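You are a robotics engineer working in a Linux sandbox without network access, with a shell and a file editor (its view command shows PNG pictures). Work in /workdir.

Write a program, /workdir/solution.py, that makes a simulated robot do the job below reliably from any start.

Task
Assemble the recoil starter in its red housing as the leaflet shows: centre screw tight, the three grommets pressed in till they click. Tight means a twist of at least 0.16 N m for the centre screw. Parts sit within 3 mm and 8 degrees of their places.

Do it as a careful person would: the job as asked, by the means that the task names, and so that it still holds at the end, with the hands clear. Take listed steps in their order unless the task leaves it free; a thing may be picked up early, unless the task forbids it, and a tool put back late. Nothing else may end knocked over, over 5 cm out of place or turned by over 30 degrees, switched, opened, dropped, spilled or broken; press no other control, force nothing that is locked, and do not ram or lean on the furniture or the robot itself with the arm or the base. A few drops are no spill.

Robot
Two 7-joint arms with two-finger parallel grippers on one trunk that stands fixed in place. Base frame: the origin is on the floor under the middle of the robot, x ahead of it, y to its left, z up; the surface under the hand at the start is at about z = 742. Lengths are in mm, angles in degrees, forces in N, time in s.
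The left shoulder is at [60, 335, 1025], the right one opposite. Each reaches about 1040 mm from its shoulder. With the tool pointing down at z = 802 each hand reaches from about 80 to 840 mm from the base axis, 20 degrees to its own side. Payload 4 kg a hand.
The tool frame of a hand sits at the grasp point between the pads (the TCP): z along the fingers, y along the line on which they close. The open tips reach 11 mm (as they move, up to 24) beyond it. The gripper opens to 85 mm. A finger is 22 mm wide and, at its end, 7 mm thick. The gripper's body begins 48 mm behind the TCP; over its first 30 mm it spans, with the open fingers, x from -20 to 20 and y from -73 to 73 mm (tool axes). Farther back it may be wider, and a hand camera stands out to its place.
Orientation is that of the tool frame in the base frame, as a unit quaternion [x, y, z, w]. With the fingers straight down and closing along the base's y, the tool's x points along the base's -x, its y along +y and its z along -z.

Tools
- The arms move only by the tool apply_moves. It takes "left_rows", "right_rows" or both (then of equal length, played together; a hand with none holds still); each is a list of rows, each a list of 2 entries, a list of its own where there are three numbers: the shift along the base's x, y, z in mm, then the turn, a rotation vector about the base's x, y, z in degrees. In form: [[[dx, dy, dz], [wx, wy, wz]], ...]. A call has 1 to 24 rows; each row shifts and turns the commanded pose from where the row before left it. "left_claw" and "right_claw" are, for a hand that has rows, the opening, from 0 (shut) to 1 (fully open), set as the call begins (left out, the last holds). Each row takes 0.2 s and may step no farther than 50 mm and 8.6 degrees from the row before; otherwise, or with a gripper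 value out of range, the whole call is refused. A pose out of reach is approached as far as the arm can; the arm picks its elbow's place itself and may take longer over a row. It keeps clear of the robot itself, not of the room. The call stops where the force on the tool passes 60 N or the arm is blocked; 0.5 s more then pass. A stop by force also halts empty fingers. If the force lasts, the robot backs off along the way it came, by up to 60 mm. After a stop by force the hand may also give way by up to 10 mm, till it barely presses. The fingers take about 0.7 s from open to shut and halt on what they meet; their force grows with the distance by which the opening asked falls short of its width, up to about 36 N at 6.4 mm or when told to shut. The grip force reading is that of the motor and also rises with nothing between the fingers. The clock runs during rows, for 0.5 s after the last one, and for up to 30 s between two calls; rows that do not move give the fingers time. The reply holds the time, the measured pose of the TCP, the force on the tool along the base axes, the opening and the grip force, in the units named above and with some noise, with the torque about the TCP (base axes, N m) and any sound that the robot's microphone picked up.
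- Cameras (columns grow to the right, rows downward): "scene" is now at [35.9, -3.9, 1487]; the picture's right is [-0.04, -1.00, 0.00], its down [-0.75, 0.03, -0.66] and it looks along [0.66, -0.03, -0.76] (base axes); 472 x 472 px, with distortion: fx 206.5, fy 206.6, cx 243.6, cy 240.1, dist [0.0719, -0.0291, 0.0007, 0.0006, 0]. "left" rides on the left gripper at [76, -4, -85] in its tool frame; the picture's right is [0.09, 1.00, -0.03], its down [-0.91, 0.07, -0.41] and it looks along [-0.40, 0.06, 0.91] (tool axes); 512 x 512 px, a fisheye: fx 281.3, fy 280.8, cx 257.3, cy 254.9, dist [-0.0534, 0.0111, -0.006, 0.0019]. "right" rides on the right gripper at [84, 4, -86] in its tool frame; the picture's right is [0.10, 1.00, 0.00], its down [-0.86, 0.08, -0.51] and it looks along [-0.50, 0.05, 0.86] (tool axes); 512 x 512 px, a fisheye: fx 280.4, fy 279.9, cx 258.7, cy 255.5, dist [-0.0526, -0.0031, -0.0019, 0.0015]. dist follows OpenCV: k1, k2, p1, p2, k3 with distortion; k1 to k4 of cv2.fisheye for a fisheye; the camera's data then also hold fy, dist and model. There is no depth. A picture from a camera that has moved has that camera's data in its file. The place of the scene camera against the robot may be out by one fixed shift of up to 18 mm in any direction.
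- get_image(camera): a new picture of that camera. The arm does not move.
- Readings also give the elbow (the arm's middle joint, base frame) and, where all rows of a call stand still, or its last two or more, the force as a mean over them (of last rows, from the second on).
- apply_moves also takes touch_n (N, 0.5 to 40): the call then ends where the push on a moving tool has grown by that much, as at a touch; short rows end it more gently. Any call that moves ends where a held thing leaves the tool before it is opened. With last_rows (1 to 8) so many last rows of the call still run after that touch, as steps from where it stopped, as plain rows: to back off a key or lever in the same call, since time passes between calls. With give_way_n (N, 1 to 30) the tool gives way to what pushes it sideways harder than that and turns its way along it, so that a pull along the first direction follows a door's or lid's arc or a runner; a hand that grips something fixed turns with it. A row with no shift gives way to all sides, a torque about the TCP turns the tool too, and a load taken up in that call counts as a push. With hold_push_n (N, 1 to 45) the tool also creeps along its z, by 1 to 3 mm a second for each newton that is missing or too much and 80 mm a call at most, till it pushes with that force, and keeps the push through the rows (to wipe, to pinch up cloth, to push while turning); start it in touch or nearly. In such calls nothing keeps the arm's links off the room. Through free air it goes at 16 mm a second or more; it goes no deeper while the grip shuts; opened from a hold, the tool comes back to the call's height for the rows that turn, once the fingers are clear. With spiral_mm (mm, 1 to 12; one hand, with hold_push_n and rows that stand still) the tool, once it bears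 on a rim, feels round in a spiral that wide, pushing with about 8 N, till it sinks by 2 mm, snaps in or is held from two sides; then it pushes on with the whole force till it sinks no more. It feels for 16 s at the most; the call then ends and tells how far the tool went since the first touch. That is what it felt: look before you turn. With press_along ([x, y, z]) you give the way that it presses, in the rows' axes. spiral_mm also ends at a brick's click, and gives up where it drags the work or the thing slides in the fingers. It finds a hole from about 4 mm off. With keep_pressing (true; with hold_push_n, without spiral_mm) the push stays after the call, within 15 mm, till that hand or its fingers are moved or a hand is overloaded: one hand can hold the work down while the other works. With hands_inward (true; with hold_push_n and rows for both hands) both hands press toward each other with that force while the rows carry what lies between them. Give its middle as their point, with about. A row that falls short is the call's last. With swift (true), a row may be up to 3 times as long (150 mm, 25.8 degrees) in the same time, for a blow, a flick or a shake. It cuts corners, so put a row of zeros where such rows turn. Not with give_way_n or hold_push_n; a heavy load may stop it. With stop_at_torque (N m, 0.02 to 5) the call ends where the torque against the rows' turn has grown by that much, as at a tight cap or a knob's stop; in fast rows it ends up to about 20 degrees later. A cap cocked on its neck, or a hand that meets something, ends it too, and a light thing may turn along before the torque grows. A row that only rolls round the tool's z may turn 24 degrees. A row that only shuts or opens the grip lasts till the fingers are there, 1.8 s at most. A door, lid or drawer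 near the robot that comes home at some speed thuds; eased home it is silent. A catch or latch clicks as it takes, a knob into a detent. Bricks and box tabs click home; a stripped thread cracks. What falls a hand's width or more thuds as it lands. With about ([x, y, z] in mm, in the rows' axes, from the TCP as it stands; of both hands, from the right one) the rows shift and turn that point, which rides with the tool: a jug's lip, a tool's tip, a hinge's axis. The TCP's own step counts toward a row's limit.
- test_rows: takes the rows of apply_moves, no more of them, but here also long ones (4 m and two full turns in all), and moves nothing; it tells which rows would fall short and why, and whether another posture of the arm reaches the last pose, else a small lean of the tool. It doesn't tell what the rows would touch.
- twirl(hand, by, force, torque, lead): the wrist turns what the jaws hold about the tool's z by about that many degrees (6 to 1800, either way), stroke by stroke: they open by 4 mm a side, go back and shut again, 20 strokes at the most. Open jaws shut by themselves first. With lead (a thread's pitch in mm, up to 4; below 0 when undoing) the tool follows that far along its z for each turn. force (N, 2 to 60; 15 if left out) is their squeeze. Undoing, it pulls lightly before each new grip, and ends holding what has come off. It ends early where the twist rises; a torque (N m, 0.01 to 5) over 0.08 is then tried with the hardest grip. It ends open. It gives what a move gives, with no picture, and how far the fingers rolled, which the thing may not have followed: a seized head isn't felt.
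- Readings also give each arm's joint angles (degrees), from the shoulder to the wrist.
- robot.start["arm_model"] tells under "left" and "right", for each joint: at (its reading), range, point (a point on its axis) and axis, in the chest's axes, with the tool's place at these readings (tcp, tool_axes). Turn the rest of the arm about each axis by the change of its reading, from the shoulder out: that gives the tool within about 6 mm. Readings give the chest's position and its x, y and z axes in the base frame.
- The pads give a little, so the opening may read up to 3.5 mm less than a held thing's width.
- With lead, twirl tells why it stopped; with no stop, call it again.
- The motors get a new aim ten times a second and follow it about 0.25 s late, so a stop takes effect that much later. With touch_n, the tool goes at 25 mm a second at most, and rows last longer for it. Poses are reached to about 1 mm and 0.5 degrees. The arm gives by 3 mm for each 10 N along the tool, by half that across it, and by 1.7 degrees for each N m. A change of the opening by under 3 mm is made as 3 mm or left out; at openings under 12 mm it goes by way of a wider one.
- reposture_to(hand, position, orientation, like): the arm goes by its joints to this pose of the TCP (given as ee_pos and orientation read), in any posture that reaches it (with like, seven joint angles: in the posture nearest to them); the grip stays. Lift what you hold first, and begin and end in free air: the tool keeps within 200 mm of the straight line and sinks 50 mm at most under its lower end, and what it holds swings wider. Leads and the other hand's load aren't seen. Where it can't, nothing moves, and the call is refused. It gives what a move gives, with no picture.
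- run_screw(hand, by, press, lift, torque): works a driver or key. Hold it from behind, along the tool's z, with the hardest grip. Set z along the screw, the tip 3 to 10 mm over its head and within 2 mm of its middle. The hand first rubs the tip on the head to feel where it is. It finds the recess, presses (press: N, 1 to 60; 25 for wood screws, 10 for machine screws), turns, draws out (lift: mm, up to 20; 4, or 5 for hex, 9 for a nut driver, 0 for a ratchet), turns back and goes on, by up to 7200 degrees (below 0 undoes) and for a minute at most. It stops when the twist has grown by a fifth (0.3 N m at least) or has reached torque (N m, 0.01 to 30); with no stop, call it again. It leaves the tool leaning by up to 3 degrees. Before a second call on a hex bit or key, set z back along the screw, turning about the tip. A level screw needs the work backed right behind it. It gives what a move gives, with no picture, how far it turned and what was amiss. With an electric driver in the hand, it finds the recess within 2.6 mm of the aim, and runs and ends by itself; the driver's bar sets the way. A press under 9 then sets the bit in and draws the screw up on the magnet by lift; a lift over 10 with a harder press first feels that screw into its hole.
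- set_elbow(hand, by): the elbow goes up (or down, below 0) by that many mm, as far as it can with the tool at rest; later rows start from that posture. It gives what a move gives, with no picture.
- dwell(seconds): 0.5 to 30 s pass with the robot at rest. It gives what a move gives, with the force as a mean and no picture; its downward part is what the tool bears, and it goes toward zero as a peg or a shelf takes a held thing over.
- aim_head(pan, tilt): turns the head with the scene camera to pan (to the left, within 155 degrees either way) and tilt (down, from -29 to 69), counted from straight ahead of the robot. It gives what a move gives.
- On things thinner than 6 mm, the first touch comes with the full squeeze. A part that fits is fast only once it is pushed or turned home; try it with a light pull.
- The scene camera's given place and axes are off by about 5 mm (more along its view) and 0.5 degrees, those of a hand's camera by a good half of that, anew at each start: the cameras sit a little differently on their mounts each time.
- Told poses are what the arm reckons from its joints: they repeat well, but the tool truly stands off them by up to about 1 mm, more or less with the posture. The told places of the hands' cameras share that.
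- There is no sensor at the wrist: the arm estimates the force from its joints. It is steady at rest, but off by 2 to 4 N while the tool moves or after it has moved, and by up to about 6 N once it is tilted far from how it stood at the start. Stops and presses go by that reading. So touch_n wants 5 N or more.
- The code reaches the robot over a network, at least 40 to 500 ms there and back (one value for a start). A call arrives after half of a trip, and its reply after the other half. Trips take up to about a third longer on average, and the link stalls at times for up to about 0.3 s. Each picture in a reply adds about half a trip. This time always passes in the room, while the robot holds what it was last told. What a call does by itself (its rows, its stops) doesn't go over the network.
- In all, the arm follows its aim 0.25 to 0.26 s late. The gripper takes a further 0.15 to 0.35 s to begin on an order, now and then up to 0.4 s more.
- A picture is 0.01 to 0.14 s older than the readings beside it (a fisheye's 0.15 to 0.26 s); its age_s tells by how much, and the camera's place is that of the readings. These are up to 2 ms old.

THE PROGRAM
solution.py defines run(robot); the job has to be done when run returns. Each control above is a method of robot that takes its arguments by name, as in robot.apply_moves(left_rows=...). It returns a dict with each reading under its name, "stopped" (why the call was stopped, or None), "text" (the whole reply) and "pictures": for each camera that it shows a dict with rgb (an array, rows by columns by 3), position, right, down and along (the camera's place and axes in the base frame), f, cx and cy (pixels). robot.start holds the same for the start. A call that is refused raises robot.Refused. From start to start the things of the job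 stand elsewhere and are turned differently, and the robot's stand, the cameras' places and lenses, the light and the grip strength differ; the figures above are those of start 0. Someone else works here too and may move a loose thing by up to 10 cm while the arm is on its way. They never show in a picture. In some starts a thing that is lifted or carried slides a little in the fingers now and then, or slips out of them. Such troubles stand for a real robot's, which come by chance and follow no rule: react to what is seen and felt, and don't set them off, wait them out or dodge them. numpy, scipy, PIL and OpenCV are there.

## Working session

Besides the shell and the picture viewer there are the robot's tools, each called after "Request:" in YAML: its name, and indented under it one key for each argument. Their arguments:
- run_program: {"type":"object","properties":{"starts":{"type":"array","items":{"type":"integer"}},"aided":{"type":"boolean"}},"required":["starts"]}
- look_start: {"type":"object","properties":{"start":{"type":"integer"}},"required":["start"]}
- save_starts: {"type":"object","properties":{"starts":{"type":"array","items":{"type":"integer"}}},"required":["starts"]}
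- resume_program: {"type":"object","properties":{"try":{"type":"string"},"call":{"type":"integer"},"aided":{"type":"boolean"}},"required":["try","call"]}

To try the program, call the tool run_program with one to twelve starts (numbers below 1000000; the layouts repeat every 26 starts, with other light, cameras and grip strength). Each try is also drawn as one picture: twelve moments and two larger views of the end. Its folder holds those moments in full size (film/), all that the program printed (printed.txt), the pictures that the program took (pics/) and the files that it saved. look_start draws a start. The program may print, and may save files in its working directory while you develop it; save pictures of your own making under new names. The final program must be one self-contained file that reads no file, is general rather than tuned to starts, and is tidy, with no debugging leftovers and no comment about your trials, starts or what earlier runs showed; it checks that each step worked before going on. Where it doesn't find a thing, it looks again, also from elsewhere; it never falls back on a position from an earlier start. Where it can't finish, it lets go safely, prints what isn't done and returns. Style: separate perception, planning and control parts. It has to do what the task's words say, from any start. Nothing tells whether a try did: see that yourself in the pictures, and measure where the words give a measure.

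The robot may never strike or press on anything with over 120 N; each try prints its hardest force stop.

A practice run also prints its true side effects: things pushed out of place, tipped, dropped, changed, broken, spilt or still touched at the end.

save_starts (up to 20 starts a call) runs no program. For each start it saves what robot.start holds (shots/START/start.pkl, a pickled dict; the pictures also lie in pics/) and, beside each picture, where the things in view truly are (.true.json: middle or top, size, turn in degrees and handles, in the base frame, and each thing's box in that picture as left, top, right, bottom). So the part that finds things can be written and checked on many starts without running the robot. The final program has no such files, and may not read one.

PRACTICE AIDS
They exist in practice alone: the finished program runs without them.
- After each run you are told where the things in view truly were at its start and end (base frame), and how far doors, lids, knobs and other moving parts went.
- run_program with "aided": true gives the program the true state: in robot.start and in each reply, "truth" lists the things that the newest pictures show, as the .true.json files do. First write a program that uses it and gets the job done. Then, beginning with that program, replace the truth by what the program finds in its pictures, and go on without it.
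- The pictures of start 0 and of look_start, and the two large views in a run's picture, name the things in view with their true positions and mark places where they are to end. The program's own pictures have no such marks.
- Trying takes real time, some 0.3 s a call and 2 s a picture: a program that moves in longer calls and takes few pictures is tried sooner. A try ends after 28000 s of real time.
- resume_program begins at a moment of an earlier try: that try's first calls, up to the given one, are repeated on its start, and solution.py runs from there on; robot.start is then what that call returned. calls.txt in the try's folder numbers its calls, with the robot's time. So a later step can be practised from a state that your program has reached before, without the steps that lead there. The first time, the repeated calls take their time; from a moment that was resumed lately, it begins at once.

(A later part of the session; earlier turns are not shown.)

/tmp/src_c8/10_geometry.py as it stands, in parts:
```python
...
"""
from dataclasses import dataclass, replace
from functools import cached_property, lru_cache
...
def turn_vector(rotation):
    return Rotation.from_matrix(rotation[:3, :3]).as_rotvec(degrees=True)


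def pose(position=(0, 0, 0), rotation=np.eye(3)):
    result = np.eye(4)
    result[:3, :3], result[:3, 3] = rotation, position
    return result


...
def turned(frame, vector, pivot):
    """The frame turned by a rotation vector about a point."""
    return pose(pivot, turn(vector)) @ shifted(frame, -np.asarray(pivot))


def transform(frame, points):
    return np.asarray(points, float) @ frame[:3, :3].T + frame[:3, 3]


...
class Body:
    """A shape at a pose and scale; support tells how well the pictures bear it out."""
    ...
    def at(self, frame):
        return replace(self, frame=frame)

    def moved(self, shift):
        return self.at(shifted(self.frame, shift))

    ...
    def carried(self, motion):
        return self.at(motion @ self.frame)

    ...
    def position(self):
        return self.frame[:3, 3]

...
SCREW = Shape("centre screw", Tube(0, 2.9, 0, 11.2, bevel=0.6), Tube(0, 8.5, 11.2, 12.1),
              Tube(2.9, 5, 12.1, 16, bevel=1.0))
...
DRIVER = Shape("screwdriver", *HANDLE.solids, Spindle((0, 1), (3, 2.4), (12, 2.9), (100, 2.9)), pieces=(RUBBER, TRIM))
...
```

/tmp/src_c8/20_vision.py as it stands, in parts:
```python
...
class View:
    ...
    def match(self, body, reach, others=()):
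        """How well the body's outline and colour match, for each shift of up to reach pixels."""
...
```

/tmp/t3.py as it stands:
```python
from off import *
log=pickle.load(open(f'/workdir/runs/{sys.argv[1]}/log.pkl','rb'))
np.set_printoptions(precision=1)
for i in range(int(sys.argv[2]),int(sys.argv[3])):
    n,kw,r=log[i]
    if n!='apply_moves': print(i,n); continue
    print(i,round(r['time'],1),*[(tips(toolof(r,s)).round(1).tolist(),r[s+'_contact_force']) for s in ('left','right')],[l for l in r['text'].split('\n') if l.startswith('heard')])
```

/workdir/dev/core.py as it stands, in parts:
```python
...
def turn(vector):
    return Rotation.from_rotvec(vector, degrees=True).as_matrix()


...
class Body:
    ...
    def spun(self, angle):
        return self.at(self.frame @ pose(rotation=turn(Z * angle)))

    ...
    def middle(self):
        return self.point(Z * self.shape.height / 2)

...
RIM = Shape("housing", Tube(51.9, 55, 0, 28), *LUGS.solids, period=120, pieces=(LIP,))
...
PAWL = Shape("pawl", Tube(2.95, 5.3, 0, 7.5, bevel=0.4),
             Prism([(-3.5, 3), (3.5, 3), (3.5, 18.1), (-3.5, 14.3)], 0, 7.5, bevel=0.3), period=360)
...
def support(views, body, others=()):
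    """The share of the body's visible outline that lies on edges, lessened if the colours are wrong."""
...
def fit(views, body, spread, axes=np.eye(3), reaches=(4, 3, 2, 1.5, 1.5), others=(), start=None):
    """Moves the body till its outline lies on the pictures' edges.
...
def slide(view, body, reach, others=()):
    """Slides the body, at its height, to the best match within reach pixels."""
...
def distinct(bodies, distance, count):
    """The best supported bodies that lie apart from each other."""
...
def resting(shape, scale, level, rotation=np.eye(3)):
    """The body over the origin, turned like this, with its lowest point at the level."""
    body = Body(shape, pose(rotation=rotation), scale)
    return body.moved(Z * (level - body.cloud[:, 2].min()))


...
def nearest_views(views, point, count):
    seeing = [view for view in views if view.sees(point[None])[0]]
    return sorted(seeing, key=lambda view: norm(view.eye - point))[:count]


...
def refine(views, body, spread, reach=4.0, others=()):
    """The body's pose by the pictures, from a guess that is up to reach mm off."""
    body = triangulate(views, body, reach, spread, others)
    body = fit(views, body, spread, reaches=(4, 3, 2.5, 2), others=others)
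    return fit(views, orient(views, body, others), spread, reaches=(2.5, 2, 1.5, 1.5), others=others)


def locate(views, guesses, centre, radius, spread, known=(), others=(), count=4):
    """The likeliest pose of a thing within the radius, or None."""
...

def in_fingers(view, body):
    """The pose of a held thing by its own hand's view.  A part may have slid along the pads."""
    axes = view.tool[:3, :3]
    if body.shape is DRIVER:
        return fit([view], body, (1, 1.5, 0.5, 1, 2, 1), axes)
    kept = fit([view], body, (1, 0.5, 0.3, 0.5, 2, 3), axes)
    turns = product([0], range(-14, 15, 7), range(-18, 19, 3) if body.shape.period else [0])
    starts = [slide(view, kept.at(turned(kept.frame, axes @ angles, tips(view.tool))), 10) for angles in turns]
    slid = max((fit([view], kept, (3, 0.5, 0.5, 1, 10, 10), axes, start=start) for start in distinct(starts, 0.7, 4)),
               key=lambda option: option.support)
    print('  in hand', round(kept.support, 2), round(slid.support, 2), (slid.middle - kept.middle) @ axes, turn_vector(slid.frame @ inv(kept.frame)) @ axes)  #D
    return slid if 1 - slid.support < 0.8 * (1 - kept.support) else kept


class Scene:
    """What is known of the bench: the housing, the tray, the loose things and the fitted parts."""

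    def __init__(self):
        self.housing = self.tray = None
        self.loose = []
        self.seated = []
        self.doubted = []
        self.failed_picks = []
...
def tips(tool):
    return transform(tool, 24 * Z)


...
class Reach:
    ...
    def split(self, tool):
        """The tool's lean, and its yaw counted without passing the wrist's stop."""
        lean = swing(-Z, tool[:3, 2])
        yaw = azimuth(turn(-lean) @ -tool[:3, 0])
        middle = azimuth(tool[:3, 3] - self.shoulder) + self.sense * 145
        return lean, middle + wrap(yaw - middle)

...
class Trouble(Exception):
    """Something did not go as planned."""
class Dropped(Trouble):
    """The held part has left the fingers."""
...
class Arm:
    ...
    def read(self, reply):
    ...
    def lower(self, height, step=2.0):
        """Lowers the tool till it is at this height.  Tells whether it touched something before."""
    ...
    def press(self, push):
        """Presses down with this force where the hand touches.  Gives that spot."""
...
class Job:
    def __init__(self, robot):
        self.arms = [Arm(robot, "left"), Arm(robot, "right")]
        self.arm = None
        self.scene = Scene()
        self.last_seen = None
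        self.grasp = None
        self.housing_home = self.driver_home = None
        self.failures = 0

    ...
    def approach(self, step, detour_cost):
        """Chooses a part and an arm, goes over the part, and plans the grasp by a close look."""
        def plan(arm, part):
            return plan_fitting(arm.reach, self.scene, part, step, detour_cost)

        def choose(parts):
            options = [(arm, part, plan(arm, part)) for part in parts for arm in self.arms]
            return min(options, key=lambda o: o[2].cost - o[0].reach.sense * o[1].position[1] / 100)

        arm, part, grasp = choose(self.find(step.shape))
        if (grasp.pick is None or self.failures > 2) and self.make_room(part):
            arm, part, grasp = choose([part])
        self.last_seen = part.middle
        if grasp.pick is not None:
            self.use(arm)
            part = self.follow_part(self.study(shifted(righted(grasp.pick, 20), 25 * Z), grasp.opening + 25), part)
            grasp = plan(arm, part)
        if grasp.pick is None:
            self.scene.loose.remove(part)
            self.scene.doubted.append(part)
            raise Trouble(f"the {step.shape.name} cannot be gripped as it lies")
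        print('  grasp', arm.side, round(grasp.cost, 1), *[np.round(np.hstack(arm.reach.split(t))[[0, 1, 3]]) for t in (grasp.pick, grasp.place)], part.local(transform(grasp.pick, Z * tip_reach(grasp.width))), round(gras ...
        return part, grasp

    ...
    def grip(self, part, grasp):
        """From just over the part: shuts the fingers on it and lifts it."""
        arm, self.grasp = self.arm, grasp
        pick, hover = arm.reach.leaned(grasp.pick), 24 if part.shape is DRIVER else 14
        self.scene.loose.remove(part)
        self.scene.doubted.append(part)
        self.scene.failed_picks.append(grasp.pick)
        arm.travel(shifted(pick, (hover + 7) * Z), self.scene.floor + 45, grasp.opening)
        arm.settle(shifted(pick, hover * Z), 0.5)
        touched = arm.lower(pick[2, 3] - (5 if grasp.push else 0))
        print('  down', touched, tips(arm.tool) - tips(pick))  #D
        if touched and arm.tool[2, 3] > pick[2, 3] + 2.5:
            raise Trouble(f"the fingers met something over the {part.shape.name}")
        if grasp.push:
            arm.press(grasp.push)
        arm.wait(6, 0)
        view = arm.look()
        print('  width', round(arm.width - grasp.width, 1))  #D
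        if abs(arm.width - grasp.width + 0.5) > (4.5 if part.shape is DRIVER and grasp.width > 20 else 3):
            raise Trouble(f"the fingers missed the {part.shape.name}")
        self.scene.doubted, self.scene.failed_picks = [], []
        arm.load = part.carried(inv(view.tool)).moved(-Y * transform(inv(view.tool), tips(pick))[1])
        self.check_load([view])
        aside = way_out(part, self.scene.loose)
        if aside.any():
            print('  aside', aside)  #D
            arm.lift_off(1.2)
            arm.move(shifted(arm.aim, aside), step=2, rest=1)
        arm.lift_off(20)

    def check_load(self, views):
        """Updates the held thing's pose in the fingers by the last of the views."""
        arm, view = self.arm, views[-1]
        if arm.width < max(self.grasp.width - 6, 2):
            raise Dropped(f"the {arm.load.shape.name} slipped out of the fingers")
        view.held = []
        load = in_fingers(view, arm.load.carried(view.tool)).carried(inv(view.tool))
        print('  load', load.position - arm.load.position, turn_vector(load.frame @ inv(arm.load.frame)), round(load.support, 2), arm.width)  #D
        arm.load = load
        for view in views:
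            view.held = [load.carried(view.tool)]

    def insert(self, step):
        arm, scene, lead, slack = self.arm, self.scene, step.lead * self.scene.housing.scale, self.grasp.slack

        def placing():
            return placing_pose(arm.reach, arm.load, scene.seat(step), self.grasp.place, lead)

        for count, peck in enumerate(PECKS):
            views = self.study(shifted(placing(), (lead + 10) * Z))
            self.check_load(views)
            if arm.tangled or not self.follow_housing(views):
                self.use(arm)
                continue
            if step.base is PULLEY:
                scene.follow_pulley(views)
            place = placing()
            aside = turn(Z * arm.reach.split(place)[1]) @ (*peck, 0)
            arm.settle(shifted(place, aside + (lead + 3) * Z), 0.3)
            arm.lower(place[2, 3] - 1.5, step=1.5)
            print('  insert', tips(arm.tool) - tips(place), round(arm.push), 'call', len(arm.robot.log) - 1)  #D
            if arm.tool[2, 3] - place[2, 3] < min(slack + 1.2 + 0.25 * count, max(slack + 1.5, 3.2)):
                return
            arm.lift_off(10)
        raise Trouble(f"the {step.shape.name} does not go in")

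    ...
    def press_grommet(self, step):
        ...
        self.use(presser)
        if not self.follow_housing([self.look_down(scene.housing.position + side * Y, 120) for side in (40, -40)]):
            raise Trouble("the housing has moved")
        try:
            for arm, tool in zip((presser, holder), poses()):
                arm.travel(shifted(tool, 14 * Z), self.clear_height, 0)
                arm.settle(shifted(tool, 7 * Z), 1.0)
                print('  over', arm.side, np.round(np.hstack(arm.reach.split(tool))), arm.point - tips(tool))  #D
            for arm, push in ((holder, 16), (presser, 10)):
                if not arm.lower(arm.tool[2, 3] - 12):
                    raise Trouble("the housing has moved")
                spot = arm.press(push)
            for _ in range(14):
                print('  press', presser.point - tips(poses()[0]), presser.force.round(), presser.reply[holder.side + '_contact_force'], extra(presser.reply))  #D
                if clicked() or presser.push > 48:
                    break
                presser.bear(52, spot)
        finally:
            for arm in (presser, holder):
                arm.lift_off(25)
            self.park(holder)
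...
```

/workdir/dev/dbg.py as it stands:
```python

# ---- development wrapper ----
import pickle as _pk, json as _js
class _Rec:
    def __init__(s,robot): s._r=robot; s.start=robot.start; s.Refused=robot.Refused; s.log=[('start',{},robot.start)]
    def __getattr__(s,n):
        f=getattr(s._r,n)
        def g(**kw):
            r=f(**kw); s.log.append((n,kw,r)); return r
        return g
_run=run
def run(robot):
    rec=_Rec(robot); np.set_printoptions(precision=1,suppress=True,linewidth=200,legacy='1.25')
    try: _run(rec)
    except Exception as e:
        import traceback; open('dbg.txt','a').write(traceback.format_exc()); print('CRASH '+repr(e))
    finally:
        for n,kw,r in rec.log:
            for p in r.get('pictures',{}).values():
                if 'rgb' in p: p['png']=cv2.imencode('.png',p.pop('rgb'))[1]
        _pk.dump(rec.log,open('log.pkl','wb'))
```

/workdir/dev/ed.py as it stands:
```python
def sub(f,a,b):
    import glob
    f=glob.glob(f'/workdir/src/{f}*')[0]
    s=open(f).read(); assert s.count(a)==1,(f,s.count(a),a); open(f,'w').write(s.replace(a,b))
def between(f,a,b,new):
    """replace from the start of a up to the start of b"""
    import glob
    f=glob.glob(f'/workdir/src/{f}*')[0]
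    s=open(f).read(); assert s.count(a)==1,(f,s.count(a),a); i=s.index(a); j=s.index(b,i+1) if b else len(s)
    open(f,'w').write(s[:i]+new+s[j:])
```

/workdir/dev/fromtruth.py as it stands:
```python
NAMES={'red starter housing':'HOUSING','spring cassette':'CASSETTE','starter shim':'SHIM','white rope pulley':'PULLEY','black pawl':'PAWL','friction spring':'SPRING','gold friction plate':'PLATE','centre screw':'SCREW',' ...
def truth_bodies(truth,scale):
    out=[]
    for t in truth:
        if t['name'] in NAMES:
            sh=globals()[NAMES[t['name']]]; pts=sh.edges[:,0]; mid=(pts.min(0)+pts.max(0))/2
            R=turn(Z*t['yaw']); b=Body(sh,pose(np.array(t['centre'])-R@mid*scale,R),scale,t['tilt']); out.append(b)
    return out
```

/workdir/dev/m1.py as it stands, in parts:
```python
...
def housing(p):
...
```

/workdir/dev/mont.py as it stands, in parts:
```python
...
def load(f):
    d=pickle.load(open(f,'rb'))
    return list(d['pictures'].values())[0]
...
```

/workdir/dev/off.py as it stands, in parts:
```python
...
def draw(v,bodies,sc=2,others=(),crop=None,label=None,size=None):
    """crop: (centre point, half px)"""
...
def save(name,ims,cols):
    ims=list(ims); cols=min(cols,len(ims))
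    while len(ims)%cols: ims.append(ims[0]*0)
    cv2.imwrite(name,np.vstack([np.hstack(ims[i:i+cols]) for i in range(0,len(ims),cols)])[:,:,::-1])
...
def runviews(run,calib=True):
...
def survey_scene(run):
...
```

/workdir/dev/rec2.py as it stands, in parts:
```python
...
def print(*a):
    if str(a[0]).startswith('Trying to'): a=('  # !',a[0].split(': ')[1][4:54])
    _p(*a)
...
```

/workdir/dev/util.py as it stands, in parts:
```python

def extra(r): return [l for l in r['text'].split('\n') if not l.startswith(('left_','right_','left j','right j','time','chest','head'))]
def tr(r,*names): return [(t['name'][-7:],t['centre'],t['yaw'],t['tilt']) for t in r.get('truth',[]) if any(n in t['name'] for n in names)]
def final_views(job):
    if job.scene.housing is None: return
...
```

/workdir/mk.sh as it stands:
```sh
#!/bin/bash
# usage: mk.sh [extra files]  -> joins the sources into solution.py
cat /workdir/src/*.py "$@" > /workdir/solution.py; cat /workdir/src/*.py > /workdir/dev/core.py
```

Request:
resume_program:
  try: "050_start19"
  call: 643
  aided: true

```text
start 19: the program ran to its end; ended at 1231 s after 36 calls; force stops 0; side effects: rs grommet0 is still touched; picture: runs/052_start19/film.png
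truly, at the start (base frame, mm): red starter housing middle [695.0, -34.0, 758.0], turned -107.0 degrees; spring cassette middle [567.0, 19.0, 741.0], turned -98.0 degrees; starter shim middle [633.0, -128.0, 754.0], turned -96.0 degrees; white rope pulley middle [718.0, 133.0, 748.0], turned -116.0 degrees; black pawl middle [713.0, -118.0, 749.0], turned 6.0 degrees; black pawl middle [675.0, -131.0, 749.0], turned -3.0 degrees; friction spring middle [667.0, -169.0, 749.0], turned -113.0 degrees; gold friction plate middle [711.0, 239.0, 740.0], turned -136.0 degrees; centre screw middle [698.0, -197.0, 757.0], turned -96.0 degrees; rubber grommet middle [543.0, -104.0, 753.0], turned -77.0 degrees; rubber grommet middle [559.0, -149.0, 754.0], turned -96.0 degrees; rubber grommet middle [573.0, -177.0, 753.0], turned -79.0 degrees; orange ring nut middle [597.0, -399.0, 746.0], turned -84.0 degrees; iron impeller middle [507.0, -450.0, 748.0], turned -117.0 degrees
truly, at the end (base frame, mm): red starter housing middle [704.0, -41.0, 758.0], turned -128.0 degrees; white rope pulley middle [699.0, -36.0, 764.0], turned -121.0 degrees; black pawl middle [703.0, -17.0, 773.0], turned 59.0 degrees; black pawl middle [694.0, -55.0, 773.0], turned -118.0 degrees; gold friction plate middle [699.0, -37.0, 782.0], turned 94.0 degrees; centre screw middle [699.0, -36.0, 776.0], turned 126.0 degrees; rubber grommet middle [745.0, -73.0, 763.0], turned -91.0 degrees; rubber grommet middle [559.0, -149.0, 754.0], turned -96.0 degrees; rubber grommet middle [573.0, -177.0, 753.0], turned -79.0 degrees; cross screwdriver middle [784.0, 32.0, 751.0], turned -96.0 degrees; recoil starter leaflet middle [930.0, -43.0, 859.0], turned -103.0 degrees; orange ring nut middle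 [597.0, -399.0, 746.0], turned -84.0 degrees; scrap tray middle [799.0, 380.0, 751.0], turned -103.0 degrees; grey hose tail middle [721.0, -467.0, 757.0], turned -110.0 degrees; iron impeller middle [507.0, -450.0, 748.0], turned -117.0 degrees
0 0.5 0.4 (696, -32, 764, -130, 0, 6, [(5, 19, 9, 2)]) 
rt 0.4 2.3 (696, -32, 764, -130, 0, 6, [(5, 19, 9, 2)]) 
lt 0.4 1.8 (696, -32, 764, -130, 0, 6, [(5, 18, 9, 2)]) 
lp 6.4 0.9 (696, -34, 764, -130, 0, 6, [(6, 19, 9, 2)]) 
rp 6.2 4.3 (697, -34, 764, -130, 0, 6, [(5, 19, 9, 2)]) 
rp 6.0 8.0 (697, -34, 764, -130, 0, 7, [(5, 19, 9, 1)]) 
rp 6.0 10.4 (697, -34, 764, -130, 0, 7, [(5, 19, 9, 1)]) 
rp 5.9 12.5 (697, -34, 764, -129, 0, 6, [(5, 19, 9, 1)]) snap
up -2.3 0.5 (697, -34, 764, -129, 0, 6, [(5, 19, 9, 1)]) 
tip -2.2 11.9 (698, -34, 766, -129, 2, 6, [(5, 18, 9, 2)]) 
drop -1.7 0.6 (698, -34, 764, -129, 0, 6, [(5, 19, 9, 1)]) 
tip -1.6 14.5 (700, -36, 768, -129, 5, 6, [(6, 18, 10, 2)]) 
drop -1.6 1.5 (698, -34, 764, -129, 0, 6, [(5, 18, 9, 2)]) 
tip -1.4 16.4 (701, -37, 770, -129, 7, 6, [(6, 19, 10, 2)]) 
drop -1.7 0.9 (699, -35, 764, -129, 0, 6, [(4, 18, 9, 2)]) 
tip -1.7 15.7 (702, -38, 770, -128, 7, 6, [(6, 18, 10, 2)]) 
drop -1.4 0.3 (699, -36, 764, -128, 0, 6, [(5, 19, 9, 2)]) 
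tip -1.4 18.9 (704, -39, 772, -128, 10, 7, [(6, 17, 11, 2)]) 
drop -1.1 0.8 (698, -36, 764, -128, 0, 7, [(5, 19, 9, -1)])
```

```bash
cd /workdir; cat > /tmp/e3.py <<'EOF'
from ed import *
sub('50','''            for arm, push in ((holder, 16), (presser, 10)):
                if not arm.lower(arm.tool[2, 3] - 12):
                    raise Trouble("the housing has moved")
                spot = arm.press(push)
''','''            if not all(arm.lower(arm.tool[2, 3] - 12, step=1.5) for arm in (holder, presser)):
                raise Trouble("the housing has moved")
            holder.press(8)
            spot = presser.press(10)
''')
sub('50','for t in (grasp.pick, grasp.place)]','for t in (grasp.pick, grasp.place) if t is not None]')
EOF
./py /tmp/e3.py; ./mk.sh dev/util.py dev/dbg.py; for n in 17 18; do sed -n '/== fit the friction spr/,/== run the/p' runs/050_start$n/dbg.txt | cut -c1-120 | grep  "==\|insert\|sits\|grasp\|Trying"; sed -n '/== run the/,/== tigh/p' runs/050_start$n/dbg.txt | grep stroke | awk '{printf "%s ",$2}'; echo; done;  sed -n '/== fit the shim/,/== fit the rope/p' runs/050_start18/dbg.txt | cut -c1-120 | grep -v "in hand\|stray"
```

```text
== fit the friction spring 189
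  grasp right 1.1 [ -0.  -0. -40.] [  0.   0. -76.] [-0.  0.  2.] 9 False
  insert [0.6 0.9 0.3] 8 call 210
  sits [-0.4  0.5 -0.8] 1.5 0 0.62 
== fit the friction plate 215
  grasp left 0.8 [ 0. -0. 68.] [  0.   0. -36.] [0. 0. 2.] 9 False
  insert [ 0.2 -0.   0.6] 9 call 245
  sits [0.1 0.7 0. ] 1.9 0 0.69 
== fit the centre screw 250
  grasp right 5.6 [  -0.   -0. -110.] [-0. -0.  4.] [-0.  -0.   6.1] 5 False
  insert [ 0.1 -0.2  4.8] 2 call 279
  insert [ 0.5 -0.   4.8] -1 call 291
  insert [1.7 0.2 4.5] 2 call 301
  insert [-0.7  0.9  5. ] 2 call 315
  insert [0.3 0.8 5. ] 0 call 327
  insert [ 0.  -0.7  4.7] 0 call 337
  insert [1.4 0.4 4.9] 1 call 351
  insert [ 1.4 -0.4  4. ] 1 call 365
  insert [-0.9  0.8  4.3] 0 call 377
  insert [-0.3 -0.7  4.1] 0 call 389
  insert [ 2.4 -0.1  4.3] 0 call 399
  insert [-2.  -0.2  3.9] 1 call 409
Trying to fit the centre screw: the centre screw does not go in.
== fit the centre screw 417
  grasp right 4.3 [  -0.    0. -100.] [0. 0. 4.] [-0.  -0.   6.1] 5 False
  insert [-0.4  0.4  0. ] 6 call 460
  sits [-0.3  0.8 -0.7] 1.1 0 0.6 
== run the screw down 465
6.9 6.4 5.7 5.0 4.8 4.4 3.7 3.0 2.6 2.1 1.6 1.3 0.7 
== fit the friction spring 210
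  grasp right 1.4 [ -0.   0. -10.] [ -0.  -0. -81.] [ 0. -0.  2.] 9 False
  insert [0.6 0.2 0.1] 7 call 230
  sits [-0.2  0.8 -0.3] 1.7 0 0.65 
== fit the friction plate 235
  grasp left 0.6 [ 0. -0. 49.] [  0.  -0. -41.] [-0. -0.  2.] 9 False
  insert [ 0.1 -0.   0.5] 7 call 257
  sits [-0.2  0.1 -0. ] 0.8 0 0.67 
== fit the centre screw 262
  grasp right 20.0 [ -0.  -0. -20.] [  0.  -0. -11.] [ 0.  -0.  12.9] 3 False
  insert [0.4 0.4 1.2] 7 call 289
  sits [ 0.  -0.4  0.8] 1.1 0 0.6 
== run the screw down 294
7.9 7.3 6.9 6.4 5.9 5.1 4.9 4.2 3.7 3.1 2.7 2.4 1.3 
== fit the shim 54
  see shim [591.5 -75.  762.2] 27 -1 0.92
  grasp right 20.3 [ 5. -4.  1.] [  4.  22. -11.] [-9.7  0.   1.8] 5 False
  down False [ 0.  -0.  -0.2]
  width -29.1
Trying to fit the shim: the fingers missed the shim.
== fit the shim 70
  confirm [592.9 -59.7 761.3] 23 0.86 0.71 0.9
  see shim [593.  -60.  760.6] 23 128 0.86
  see shim [593.4 -59.1 761.5] 25 129 0.87
  grasp right 3.5 [ -3.   1. -73.] [  8.  21. -21.] [ 1.4 -0.5 -2.7] 9 False
  down False [-0.  -0.3 -0.1]
  width -0.2
  load [-0.6 -0.1  0.2] [-0.   1.7 -0. ] 0.7 28.9
  load [-0.1  0.1  0.8] [-0.   5.6 -3.8] 0.8 28.9
  housing [ 0.  -0.   0.2] 0.0 0.76
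  insert [-0.5  0.3  5.2] 0 call 109
  housing [-0.8  0.   0.1] 0.0 0.76
  sits [-0.5 -0.   1. ] 3.5 0 0.9 
== fit the rope pulley 114
```

```bash
cd /workdir; sed -n '/== fit the centre screw 250/,/call 315/p' runs/050_start17/dbg.txt | cut -c1-130; cat > /tmp/t4.py <<'EOF'
from off import *
V,log=runviews('050_start17'); ks=[i for i in V if 250<i<466]; ims=[]
for i in ks[:9]+ks[24:27]+ks[-8:-2]:
    v=V[i]; P=tips(v.tool); ims.append(draw(v,[],crop=(P,55),size=250,label=str(i)))
save('/tmp/a.png',ims,6)
EOF
./py /tmp/t4.py; ./py /tmp/t3.py 050_start17 272 294 | sed 's/(\[[^]]*\], \[[^]]*\]) (/(/'
```

```text
== fit the centre screw 250
  see  screw [ 658.8 -142.7  751.5] 2 0 0.8
  grasp right 5.6 [  -0.   -0. -110.] [-0. -0.  4.] [-0.  -0.   6.1] 5 False
  down False [ 0.3 -0.3 -0.4]
  width -0.0
  in hand 0.56 0.56 [-0.1 -0.   0.1] [ 0.1 -0.1  0.1]
  load [-0.2  0.1  0. ] [ 0.  -0.2  0. ] 0.56 16.0
  in hand 0.44 0.56 [-2.8 -0.1 -0. ] [  0.1 -15.4   2.2]
  load [-4.8 -0.2 -0.3] [  0.1 -16.4   2.3] 0.56 16.0
  housing [-0.7  1.   0.7] -0.0 0.73
  insert [ 0.1 -0.2  4.8] 2 call 279
  in hand 0.41 0.49 [2.2 0.1 0.2] [-0.  14.9 -0. ]
  load [ 0.5 -0.1  0. ] [ 0.  -0.7  0.4] 0.41 16.0
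  housing [-0.2  0.1  0.1] 0.1 0.78
  insert [ 0.5 -0.   4.8] -1 call 291
  in hand 0.43 0.46 [-0.6  0.  -0.1] [ 0.  -5.7  1.1]
  load [-0.4  0.1 -0.1] [ 0.  -0.8  0.4] 0.43 16.0
  housing [ 0.1  0.  -0. ] -0.0 0.78
  insert [1.7 0.2 4.5] 2 call 301
  in hand 0.4 0.45 [ 2.4 -0.1  0.2] [-0.1 16.8 -0.3]
  load [-0.   0.2 -0. ] [-0.  -0.8 -0.1] 0.4 16.0
  housing [-0.  -0.2 -0. ] 0.0 0.78
  insert [-0.7  0.9  5. ] 2 call 315
272 get_image
273 547.3 ([580.8, 33.4, 799.0], [-1.5, 0.5, 0.6]) []
274 get_image
275 549.3 ([577.0, 34.2, 800.0], [-2.4, -0.1, 0.3]) []
276 551.2 ([577.2, 34.4, 793.6], [-1.8, -0.4, -0.4]) []
277 552.1 ([575.9, 34.1, 799.5], [-1.3, -1.3, -1.3]) []
278 553.9 ([576.1, 34.7, 794.3], [-0.5, 0.0, -0.1]) []
279 555.8 ([576.4, 34.7, 791.7], [-1.0, -0.9, 1.5]) []
280 557.3 ([576.1, 34.7, 802.6], [-1.0, -1.7, -0.4]) []
281 559.6 ([580.5, -24.5, 823.4], [-1.4, 0.0, -0.5]) []
282 get_image
283 562.1 ([576.4, 35.6, 801.1], [-1.9, -0.5, 0.5]) []
284 get_image
285 563.6 ([576.6, 35.5, 799.8], [-1.5, -0.2, 0.2]) []
286 565.5 ([576.9, 35.6, 794.3], [-3.3, 0.6, 0.1]) []
287 566.4 ([576.7, 35.1, 801.1], [-3.1, 0.3, 0.7]) []
288 568.3 ([576.3, 34.8, 794.3], [-1.9, -0.3, 1.4]) []
289 569.2 ([576.5, 34.9, 800.5], [-1.1, -0.1, 0.3]) []
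290 571.1 ([576.5, 35.0, 794.0], [-0.9, 0.2, 1.6]) []
291 573.2 ([577.0, 35.1, 791.7], [-1.2, -0.8, 1.0]) []
292 574.7 ([576.9, 35.5, 801.7], [-1.9, 0.0, -1.0]) []
293 577.2 ([580.4, -24.4, 823.7], [-3.3, -0.2, -0.4]) []
```

View /tmp/a.png

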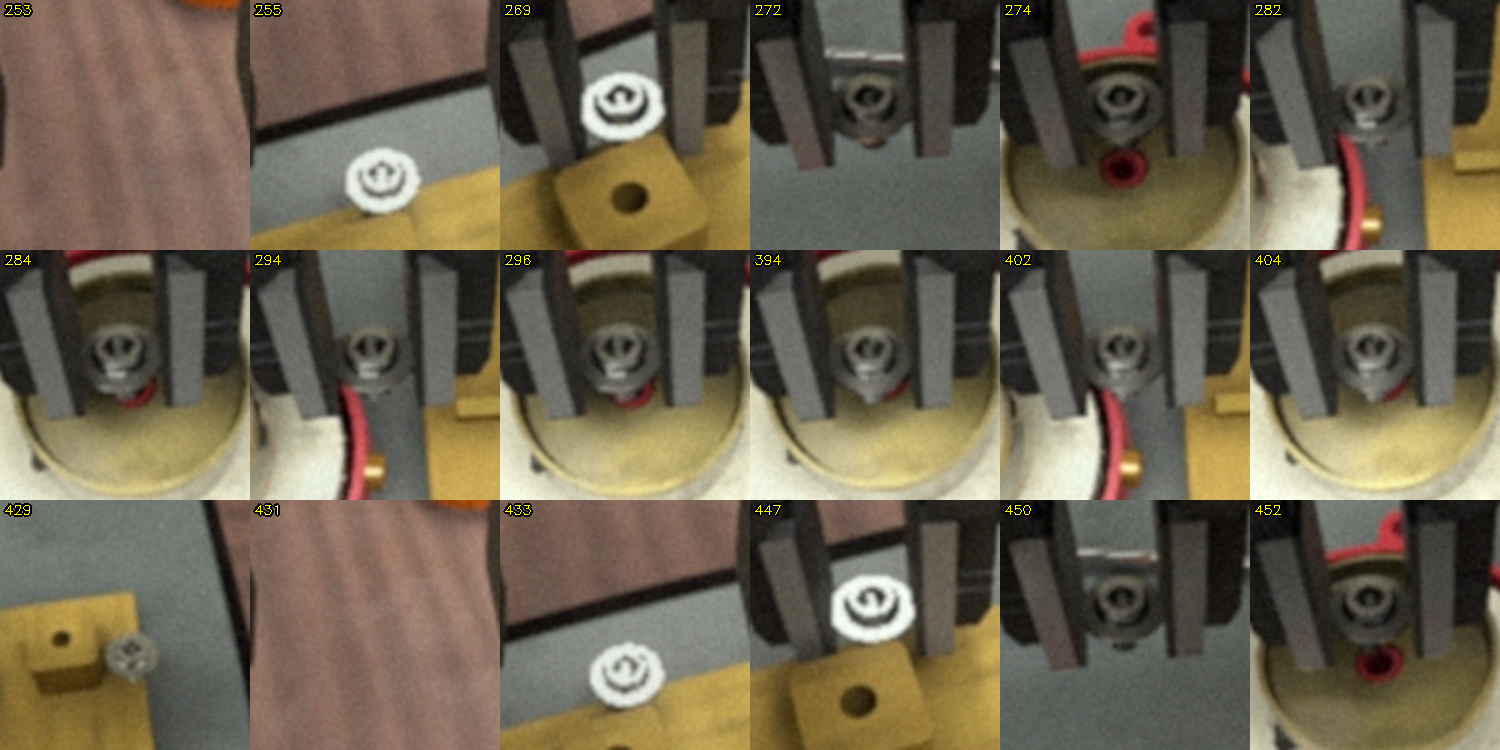

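```bash
cd /workdir; sed -n '1,135p' src/20_vision.py; python - <<'EOF'
import glob,re
for f in sorted(glob.glob('/workdir/runs/0[2-5]*/dbg.txt')):
    L=open(f).read().split('\n'); st=''
    for i,l in enumerate(L):
        if l.startswith('=='): st=l
        m=re.match(r'  in hand (\S+) (\S+) (.*)',l)
        if m and 1-float(m[2])<0.8*(1-float(m[1])):
            nx=next((x for x in L[i+1:i+6] if x.startswith(('  insert','  in hand'))),'')
            if nx.startswith('  insert'): print(f.split('/')[3],st[7:],l[9:],'|',nx[8:])
EOF
```

```text
# =============================================================================
# Perception: cameras, and fitting shapes to the edges in their pictures
# =============================================================================

MARGIN = 32

# The colours that a thing can show: ranges of log(red / green), log(red / blue) and brightness.
TONES = {
    "housing": ((0.25, 3), (0.22, 3), (30, 256)),
    "tray": ((-0.1, 0.55), (0.24, 1.3), (50, 256)),
    "spring cassette": ((-0.3, 0.3), (-0.4, 0.45), (0, 200)),
    "shim": ((-0.2, 0.5), (-0.1, 3), (70, 256)),
    "rope pulley": ((-0.2, 0.2), (-0.3, 0.4), (150, 256)),
    "pawl": ((-0.3, 0.3), (-0.4, 0.45), (0, 140)),
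    "friction spring": ((-0.3, 0.35), (-0.4, 0.5), (30, 256)),
    "friction plate": ((-0.2, 0.3), (-0.05, 1.2), (40, 256)),
    "centre screw": ((-0.3, 0.25), (-0.4, 0.38), (50, 256)),
    "rubber": ((-0.3, 0.3), (-0.4, 0.45), (0, 150)),
    "trim": ((0.22, 1.2), (0.55, 3), (60, 256)),
    "grommet": ((-0.3, 0.3), (-0.4, 0.45), (0, 140)),
}


def windows(padded, pixels, reach):
    """The square patches of a padded picture round these pixels."""
    columns, rows = (np.round(pixels).astype(int) + MARGIN - reach).T
    return sliding_window_view(padded, (2 * reach + 1,) * 2)[rows, columns]


class View:
    """One fisheye picture with the pose of its camera and of the hand that carries it."""

    def __init__(self, picture, camera, tool, width):
        self.rgb = picture["rgb"]
        self.focal = np.array([picture["f"], picture.get("fy", picture["f"])])
        self.centre = np.array([picture["cx"], picture["cy"]])
        self.distortion = np.append(np.asarray(picture["dist"], float)[3::-1], 1)
        self.camera, self.tool, self.width = camera, tool, width
        self.hand = Body(hand_shape(round(width * 2) / 2), tool)
        self.held, self.masks = [], {}

    @property
    def eye(self):
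        return self.camera[:3, 3]

    @cached_property
    def smooth(self):
        return cv2.GaussianBlur(self.rgb.astype(np.float32), (0, 0), 0.6)

    def project(self, points):
        local = (points - self.eye) @ self.camera[:3, :3]
        radius = norm(local[..., :2], axis=-1) + 1e-9
        angle = np.minimum(np.arctan2(radius, local[..., 2]), 1.5)
        bent = angle * np.polyval(self.distortion, angle ** 2)
        return local[..., :2] * (bent / radius)[..., None] * self.focal + self.centre

    def rays(self, flat):
        angle = bent = norm(flat, axis=-1, keepdims=True)
        for _ in range(8):
            angle = bent / np.polyval(self.distortion, angle ** 2)
        return np.concatenate([unit(flat) * np.sin(angle), np.cos(angle)], -1)

    def on_plane(self, pixels, height):
        """Where the rays through these pixels meet a level plane."""
        rays = self.rays((pixels - self.centre) / self.focal) @ self.camera[:3, :3].T
        return self.eye + rays * (height - self.eye[2]) / rays[..., 2:]

    def inside(self, pixels):
        size = np.array(self.rgb.shape[1::-1])
        return (((pixels > 5) & (pixels < size - 6)).all(-1)
                & (norm(pixels - size / 2, axis=-1) < 0.53 * size[0]))

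    def sees(self, points, others=()):
        seen = self.inside(self.project(points))
        rays = unit(self.eye - points)
        for other in (self.hand, *self.held, *others):
            size = np.hypot(other.shape.radius, other.shape.height) * other.scale
            if other is self.hand or (norm(np.cross(other.middle - points, rays), axis=1) < size).any():
                lifted = points + (0 if other is self.hand else 2) * rays
                seen &= ~other.shape.hides(other.local(lifted), other.local(self.eye))
        return seen

    def outline(self, body, others=()):
        """The body's visible edge samples: points, pixels and normals in the picture."""
        local, tangents = body.outline(self.eye)
        points = body.point(local)
        if not isinstance(body.shape, Pads):
            seen = self.sees(points, others)
            points, tangents = points[seen], tangents[seen]
        pixels = self.project(points)
        along = unit(self.project(points + 0.1 * tangents @ body.frame[:3, :3].T) - pixels)
        return points, pixels, along[:, ::-1] * (1, -1)

    def colours(self, pixels):
        grid = np.asarray(pixels, np.float32).reshape(len(pixels), -1, 2)
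        values = cv2.remap(self.smooth, grid, None, cv2.INTER_CUBIC, borderMode=cv2.BORDER_REPLICATE)
        return values.reshape(*np.shape(pixels)[:-1], 3)

    def nearest_edges(self, pixels, normals, reach):
        """For each sample, the offset along its normal to the likeliest edge, and a weight."""
        steps = np.arange(-reach - 1, reach + 1.01, 0.5)
        lines = pixels[:, None] + normals[:, None] * steps[:, None]
        along = (normals[:, ::-1] * (1, -1))[:, None]
        profile = sum(self.colours(lines + k * along) for k in (-1, 0, 1)) / 3
        slope = norm(profile[:, 2:] - profile[:, :-2], axis=2)
        before, middle, after = slope[:, :-2], slope[:, 1:-1], slope[:, 2:]
        steps = steps[2:-2]
        merit = ((middle >= before) & (middle > after)) * np.sqrt(middle) * np.exp(-(steps / reach) ** 2)
        pick = np.arange(len(pixels)), merit.argmax(1)
        fine = 0.25 * (before - after)[pick] / np.minimum((before - 2 * middle + after)[pick], -1e-6)
        weight = np.clip((middle[pick] - 3) / 10, 0, 1) * (merit[pick] > 0)
        return np.where(weight > 0, steps[pick[1]] + fine, 0), weight

    @cached_property
    def edge_directions(self):
        """A padded complex picture: twice the gradient's angle, with its strength up to 1."""
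        soft = cv2.GaussianBlur(np.log(self.rgb.astype(np.float32) + 25), (0, 0), 1.0)
        gradient = (cv2.Sobel(soft, -1, 1, 0) + 1j * cv2.Sobel(soft, -1, 0, 1)) / 8
        field = (gradient ** 2).sum(2) / ((abs(gradient) ** 2).sum(2) + 0.05 ** 2)
        return np.pad(field.astype(np.complex64), MARGIN)

    @cached_property
    def tones(self):
        soft = np.pad(self.smooth, ((MARGIN, MARGIN), (MARGIN, MARGIN), (0, 0)))
        red, green, blue = np.moveaxis(np.log(soft + 15), 2, 0)
        return np.stack([red - green, red - blue, soft.max(2)], 2)

    def tinted(self, body, reach=0, others=()):
        """The share of the body that shows its own colours, for each shift of up to reach pixels."""
        share = 1.0
        for piece in body.shape.pieces:
            if piece.name not in self.masks:
                self.masks[piece.name] = cv2.inRange(self.tones, *np.transpose(TONES[piece.name])) > 0
            points = body.point(piece.filling)
            pixels = self.project(points[self.sees(points, others)])
024_start5 the spring cassette 20  0.75 0.81 [-0.2  0.   0.2] [-0.  -0.2 -5.5] |  [-0.9 -0.1 -0. ] True [ 0.4 -0.3  0.3] 7 call 57
024_start6 the shim 49  0.72 0.85 [-0.2 -0.1  0.3] [ 0.7 -1.1 16.7] |  [-0.   0.  -0.1] True [0.3 0.  4. ] 0 call 74
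026_start1 grommet 2 619  0.54 0.67 [ 0.1 -0.  -0. ] [-0.1  2.5 -1.1] |  [-0.  -0.2 -0.2] False [ 0.7  0.1 -0.9] 5 call 647
028_start10 grommet 1 575  0.43 0.56 [ 0.4  0.1 -0. ] [-0.2  8.6  2. ] |  [-0.2 -0.1  0.3] False [ 0.3  0.  -1.4] 3 call 594
028_start11 the pawl 291  0.13 0.63 [-2.6  0.9 -0.2] [  0.6  -0.1 -19.3] |  [0.2 0.1 0.2] True [0.5 0.3 6.3] 1 call 315
028_start9 the friction spring 377  0.43 0.55 [-0.1 -0.1  0.2] [ 0.2 -9.9  5.5] |  [-0.   0.1  0. ] True [-0.2  0.3 -0.3] 6 call 405
028_start9 grommet 3 769  0.69 0.76 [-0. -0.  0.] [-0.   1.8  0.9] |  [0.1 0.1 0.3] True [0.5 0.7 6.5] 2 call 799
030_start12 grommet 1 1020  0.57 0.78 [-0.4  0.   0. ] [-0.3 -4.6 -2.7] |  [ 0.1  0.1 -0. ] True [0.9 0.4 0.1] 6 call 1060
030_start29 grommet 1 1136  0.38 0.51 [-0.9  0.2  0.1] [ -0.  -12.8   0.1] |  [-0.3  0.2 -0.5] True [2.5 0.2 8.1] -1 call 1226
030_start8 grommet 2 906  0.26 0.41 [-0.7 -0.1  0.1] [  0.  -10.    0.1] |  [0.2 0.2 0. ] True [ 0.3  0.2 -0.7] 7 call 940
036_start36 the centre screw 1249  0.66 0.73 [-0.5  0.1  0.2] [-0.  -3.5 -0.9] |  [-0.1  0.1 -0.3] True [ 0.3 -0.1  3.6] 1 call 1373
036_start6 the shim 85  0.83 0.91 [-0.2  0.   0.3] [ 0.5 -0.8 14.4] |  [0.2 0.1 0.3] True [ 0.5 -0.1  6. ] 0 call 110
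037_start37 the shim 55  0.96 0.98 [-0.5 -0.   0.6] [-0.1 -2.6 -4.4] |  [ 0.1 -0.  -0.6] True [0.4 0.7 2. ] 10 call 77
038_start37 the shim 57  0.97 0.99 [-0.1 -0.   0.2] [-0.  -2.1 -1.9] |  [-0.  -0.1 -0.5] True [ 0.2 -0.   4.5] 1 call 82
039_start28 the centre screw 599  0.53 0.63 [-1.4 -0.1  0.1] [ -0.  -20.7  10.2] |  [-0.1  0.1  0.3] True [0.1 0.6 7.8] 0 call 737
039_start28 the centre screw 599  0.77 0.87 [0.8 0.1 0.4] [-0.3 16.7 -7.6] |  [ 0.2 -0.1  0.4] True [ 0.4 -0.9  5.1] 0 call 759
043_start53 the shim 53  0.84 0.88 [-0.4  0.   0.5] [0.1 1.  2.6] |  [0.  0.4 2.8] 2 call 76
043_start55 the shim 56  0.95 0.97 [-0.4 -0.   0.5] [ 0.  -0.3  1.4] |  [-0.  -0.1  1.5] 2 call 82
043_start56 the centre screw 271  0.78 0.83 [-0.7  0.   0.4] [ 0.  -3.4  1. ] |  [-0.1 -0.3 -0.8] 2 call 300
050_start17 the centre screw 250  0.44 0.56 [-2.8 -0.1 -0. ] [  0.1 -15.4   2.2] |  [ 0.1 -0.2  4.8] 2 call 279
050_start18 the shim 70  0.73 0.8 [-0.3  0.1  0.5] [-0.1  2.6 -3.7] |  [-0.5  0.3  5.2] 0 call 109
```

```bash
cd /workdir; head -22 src/10_geometry.py; cat > /tmp/e4.py <<'EOF'
from ed import *
between('25','def in_fingers(view, body):','class Scene','''def in_fingers(views, gripped, latest):
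    """The pose of a held thing in the tool frame: about as it was gripped, unless it has clearly slid."""
    views = [view.from_hand() for view in views]
    if latest.shape is DRIVER:
        return fit(views[-1:], latest, (1, 1.5, 0.5, 1, 2, 1))
    kept = fit(views, gripped, (1, 0.5, 0.3, 0.5, 2, 3))
    turns = product([0], range(-14, 15, 7), range(-18, 19, 3) if latest.shape.period else [0])
    starts = [slide(views[-1], latest.at(turned(latest.frame, np.array(angles), 24 * Z)), 10) for angles in turns]
    slid = max((fit(views, kept, (3, 0.5, 0.5, 1, 10, 10), start=start) for start in distinct(starts, 0.7, 4)),
               key=lambda option: option.support)
    print('  in hand', round(kept.support, 2), round(slid.support, 2), slid.middle - kept.middle, turn_vector(slid.frame @ inv(kept.frame)))  #D
    return slid if 1 - slid.support < 0.8 * (1 - kept.support) else kept


''')
sub('20','''    def project(self, points):
        local = (points - self.eye) @ self.camera[:3, :3]
        radius''','''    def from_hand(self):
        """The same view, with places counted in the tool frame."""
        view = copy(self)
        view.camera, view.tool, view.hand, view.held = inv(self.tool) @ self.camera, pose(), self.hand.at(pose()), []
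        return view

    def project(self, points):
        local = (points - self.eye) @ self.camera[:3, :3]
        radius''')
sub('10','from dataclasses import','from copy import copy\nfrom dataclasses import')
between('50','    def check_load(self, views):','    def insert','''    def check_load(self, views):
        """Updates the held thing's pose in the fingers."""
        arm = self.arm
        if arm.width < max(self.grasp.width - 6, 2):
            raise Dropped(f"the {arm.load.shape.name} slipped out of the fingers")
        arm.load = in_fingers(views, self.gripped, arm.load)
        print('  load', arm.load.position - self.gripped.position, turn_vector(arm.load.frame @ inv(self.gripped.frame)), round(arm.load.support, 2), arm.width)  #D
        for view in views:
            view.held = [arm.load.carried(view.tool)]

''')
sub('50','''        arm.load = part.carried(inv(view.tool)).moved(-Y * transform(inv(view.tool), tips(pick))[1])
        self.check_load([view])
''','''        centred = part.carried(inv(view.tool)).moved(-Y * transform(inv(view.tool), tips(pick))[1])
        self.gripped = arm.load = in_fingers([view], centred, centred)
''')
sub('50','''        self.grasp = None
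''','''        self.grasp = self.gripped = None
''')
EOF
./py /tmp/e4.py; ./mk.sh dev/util.py dev/dbg.py; cat > /tmp/t5.py <<'EOF'
from off import *
np.set_printoptions(precision=1)
sc,V,log,marks=survey_scene('050_start17')
b=Body(SCREW,pose((658.8,-142.7,751.5)),sc.housing.scale)
for k0,k1 in((269,410),(447,455)):
    g=b.carried(inv(V[k0].tool)); g=g.moved(-Y*g.position[1]); g=l=in_fingers([V[k0]],g,g); print(g.position,g.axis*57)
    ks=[i for i in V if k0<i<k1]
    for a,c in zip(ks[::2],ks[1::2]):
        l=in_fingers([V[a],V[c]],g,l); print('   ->',l.position-g.position)
EOF
./py /tmp/t5.py
```

```text
"""Assemble the recoil starter in its red housing.

Lengths are in mm, angles in degrees and forces in N.  A pose is a 4 x 4 matrix
that takes a thing's own frame to the robot's base frame.
"""
from dataclasses import dataclass, replace
from functools import cached_property, lru_cache
from itertools import product

import cv2
import numpy as np
from numpy.lib.stride_tricks import sliding_window_view
from numpy.linalg import inv, norm
from scipy.spatial.transform import Rotation

# =============================================================================
# Geometry
# =============================================================================

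X, Y, Z = np.eye(3)


  in hand 0.56 0.58 [-0.1 -0.   0.1] [ 0.2 -0.2  0.3]
[-0.6 -0.3 30.2] [  0.6  -0.3 -57. ]
  in hand 0.44 0.51 [-2.6 -0.2 -0.2] [  0.3 -16.2   5.5]
   -> [-0.1  0.4  0. ]
  in hand 0.4 0.39 [-0.3  0.1  0.2] [ 0.1 -1.3  0.3]
   -> [-0.   0.3  0.1]
  in hand 0.39 0.37 [-0.1  0.1  0.1] [-0.1 -0.3 -0.2]
   -> [0.3 0.6 0.1]
  in hand 0.39 0.39 [-0.1 -0.   0.1] [ 0.2 -0.3  0.5]
   -> [0.2 0.3 0.1]
  in hand 0.32 0.32 [0.1 0.  0.1] [ 0.  -0.8 -0. ]
   -> [0.8 0.2 0.1]
  in hand 0.38 0.41 [-0.1  0.   0.2] [ 0.1 -0.6  0.2]
   -> [0.4 0.5 0.1]
  in hand 0.4 0.39 [-0.1  0.   0.1] [ 0.2 -0.5  0.6]
   -> [0.4 0.1 0.1]
  in hand 0.35 0.36 [-0.1  0.1  0.2] [-0.4 -0.2 -0.2]
   -> [0.1 0.3 0.1]
  in hand 0.37 0.36 [-0.3  0.1  0.2] [-0.3 -1.4 -1.4]
   -> [0.  0.3 0. ]
  in hand 0.36 0.37 [-2.8 -0.2 -0.2] [  0.1 -20.8   4.7]
   -> [0.5 0.3 0.1]
  in hand 0.34 0.41 [-3.3 -0.1  0. ] [  0.3 -23.3   5.9]
   -> [0.6 0.3 0.1]
  in hand 0.36 0.38 [-1.2 -0.2  0.2] [ 0.3 -7.3  3.7]
   -> [0.3 0.1 0.1]
  in hand 0.59 0.59 [-0.1  0.   0. ] [-0.4 -0.4 -0.3]
[ 0.2 -0.3 29.8] [ -0.1  -0.3 -57. ]
  in hand 0.46 0.47 [-0.1  0.   0.1] [-0.6 -0.1 -0.6]
   -> [0.3 0.2 0.1]
```

```bash
cd /workdir; grep -n "axes" src/2*.py; cat > /tmp/t6.py <<'EOF'
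from off import *
import core; core.print=lambda *a:None
np.set_printoptions(precision=1); rng=np.random.default_rng(0)
for run in ('050_start18','050_start19'):
    sc,V,log,marks=survey_scene(run); out=[]
    for (n,a),(_,b) in zip(marks,marks[1:]):
        if not n.startswith('fit'): continue
        ks=[i for i in V if a<i<=b]
        if len(ks)!=7: continue
        v=V[ks[2]]; p=min(sc.loose,key=lambda q:norm(q.middle-tips(v.tool)))
        g=p.carried(inv(v.tool)); g=g.moved(-Y*g.middle[1]*(p.shape is not PAWL)); g=in_fingers([v],g,g); vs=[V[ks[3]],V[ks[4]]]
        t=in_fingers(vs,g,g); e=[]
        for k in range(4):
            w=t.at(turned(t.frame,np.array([0,rng.uniform(-8,8)*(k>1),0]),24*Z)).moved(X*rng.choice([-1,1])*rng.uniform(1.5,4))
            r=in_fingers(vs,w,w); e.append(round(float(norm(r.position-t.position)),1))
        out.append((p.shape.name[-5:],round(float(norm(t.position-g.position)),1),e))
    print(*out,sep='\n')
EOF
./py /tmp/t6.py
```

```text
src/20_vision.py:217:def fit(views, body, spread, axes=np.eye(3), reaches=(4, 3, 2, 1.5, 1.5), others=(), start=None):
src/20_vision.py:220:    spread tells how far the body may be off: along and about the three axes, and in
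src/20_vision.py:225:    basis[:3, :3] = basis[3:6, 3:6] = axes
('sette', 0.4, [0.0, 0.2, 0.1, 0.0])
('ulley', 0.4, [0.0, 0.1, 0.1, 0.0])
('pawl', 0.5, [0.0, 0.0, 0.6, 1.1])
('pawl', 0.9, [0.0, 0.3, 1.4, 2.1])
('pring', 0.5, [0.7, 0.6, 0.6, 0.8])
('plate', 0.4, [0.5, 0.2, 0.3, 0.4])
('screw', 0.2, [1.0, 3.6, 3.9, 2.7])
('ommet', 0.6, [0.1, 0.1, 0.2, 2.4])
('ommet', 0.2, [0.4, 0.4, 0.2, 0.4])
('ommet', 0.2, [0.2, 0.1, 0.1, 0.1])
('sette', 0.4, [0.1, 0.1, 0.3, 0.2])
('shim', 0.3, [0.4, 0.5, 0.1, 0.1])
('ulley', 0.3, [0.0, 0.0, 0.0, 0.0])
('pawl', 0.5, [0.1, 0.1, 0.6, 2.8])
('pawl', 0.3, [0.1, 0.1, 2.6, 0.5])
('pring', 0.3, [0.4, 0.7, 0.2, 0.2])
('plate', 0.4, [0.2, 0.6, 0.7, 0.9])
('screw', 0.1, [4.9, 3.4, 4.9, 4.6])
('ommet', 0.3, [0.1, 0.5, 0.4, 0.5])
('ommet', 0.5, [0.2, 0.3, 0.2, 1.2])
('ommet', 0.3, [0.2, 0.2, 0.4, 0.2])
```

```bash
cd /workdir; cat > /tmp/t7.py <<'EOF'
from off import *
V,log=runviews('050_start20'); vs=list(V.values())[:6]
sc=Scene()
guesses = [resting(RIM, scale, sc.floor).spun(yaw) for scale in (0.9, 0.96, 1.02, 1.08) for yaw in (0, 40, 80)]
spread=(10, 10, 10, 0, 0, 10, 5)
rim = locate(vs, guesses, np.mean([view.eye for view in vs], 0), 350, spread, count=2); print(rim.position,rim.scale,rim.yaw,rim.support)
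near=nearest_views(vs,rim.middle,4)
for c in (0.95, 0.975, 1, 1.025, 1.05):
    r=refine(near, replace(rim, scale=rim.scale * c), spread); print(c,r.position,r.scale,r.yaw,r.support)
t=Body(RIM,pose((528.2,76,732.9),turn(Z*-96)),.959); t=refine(near,t,spread); print(t.position,t.scale,t.yaw,t.support,[round(float(support([v],t)),2) for v in vs])
ims=[draw(v,[rim,t],crop=(t.middle,100),size=400) for v in vs]
V2,_=runviews('050_start18')
for W,ks,P in((V,[i for i in V if 72<i<90],(580,-33,746)),(V2,[i for i in V2 if 54<i<71],(591,-75,762))):
    ims+=[draw(W[i],[],crop=(P,70),size=400,label=str(i)) for i in ks[:3]]
save('/tmp/a.png',ims,3)
EOF
./py /tmp/t7.py
```

```text
[528.32  75.71 733.64] 0.9506443268368726 23.800310094761443 0.6193825
0.95 [527.59  76.48 730.21] 0.9210027489272259 23.36792955056185 0.34606272
0.975 [527.73  76.17 733.43] 0.9587416630004119 23.640286388957108 0.7330282
1 [527.73  76.17 733.43] 0.9587539930868841 23.64132316471674 0.73296183
1.025 [527.73  76.17 733.43] 0.9587394300359743 23.64021125505009 0.7336126
1.05 [527.73  76.17 733.42] 0.9587436377504184 23.644363784756642 0.7301056
[527.73  76.15 733.39] 0.9587042059535948 -96.37302474134938 0.732856 [0.67, 0.66, 0.77, 0.79, 0.65, 0.62]
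```

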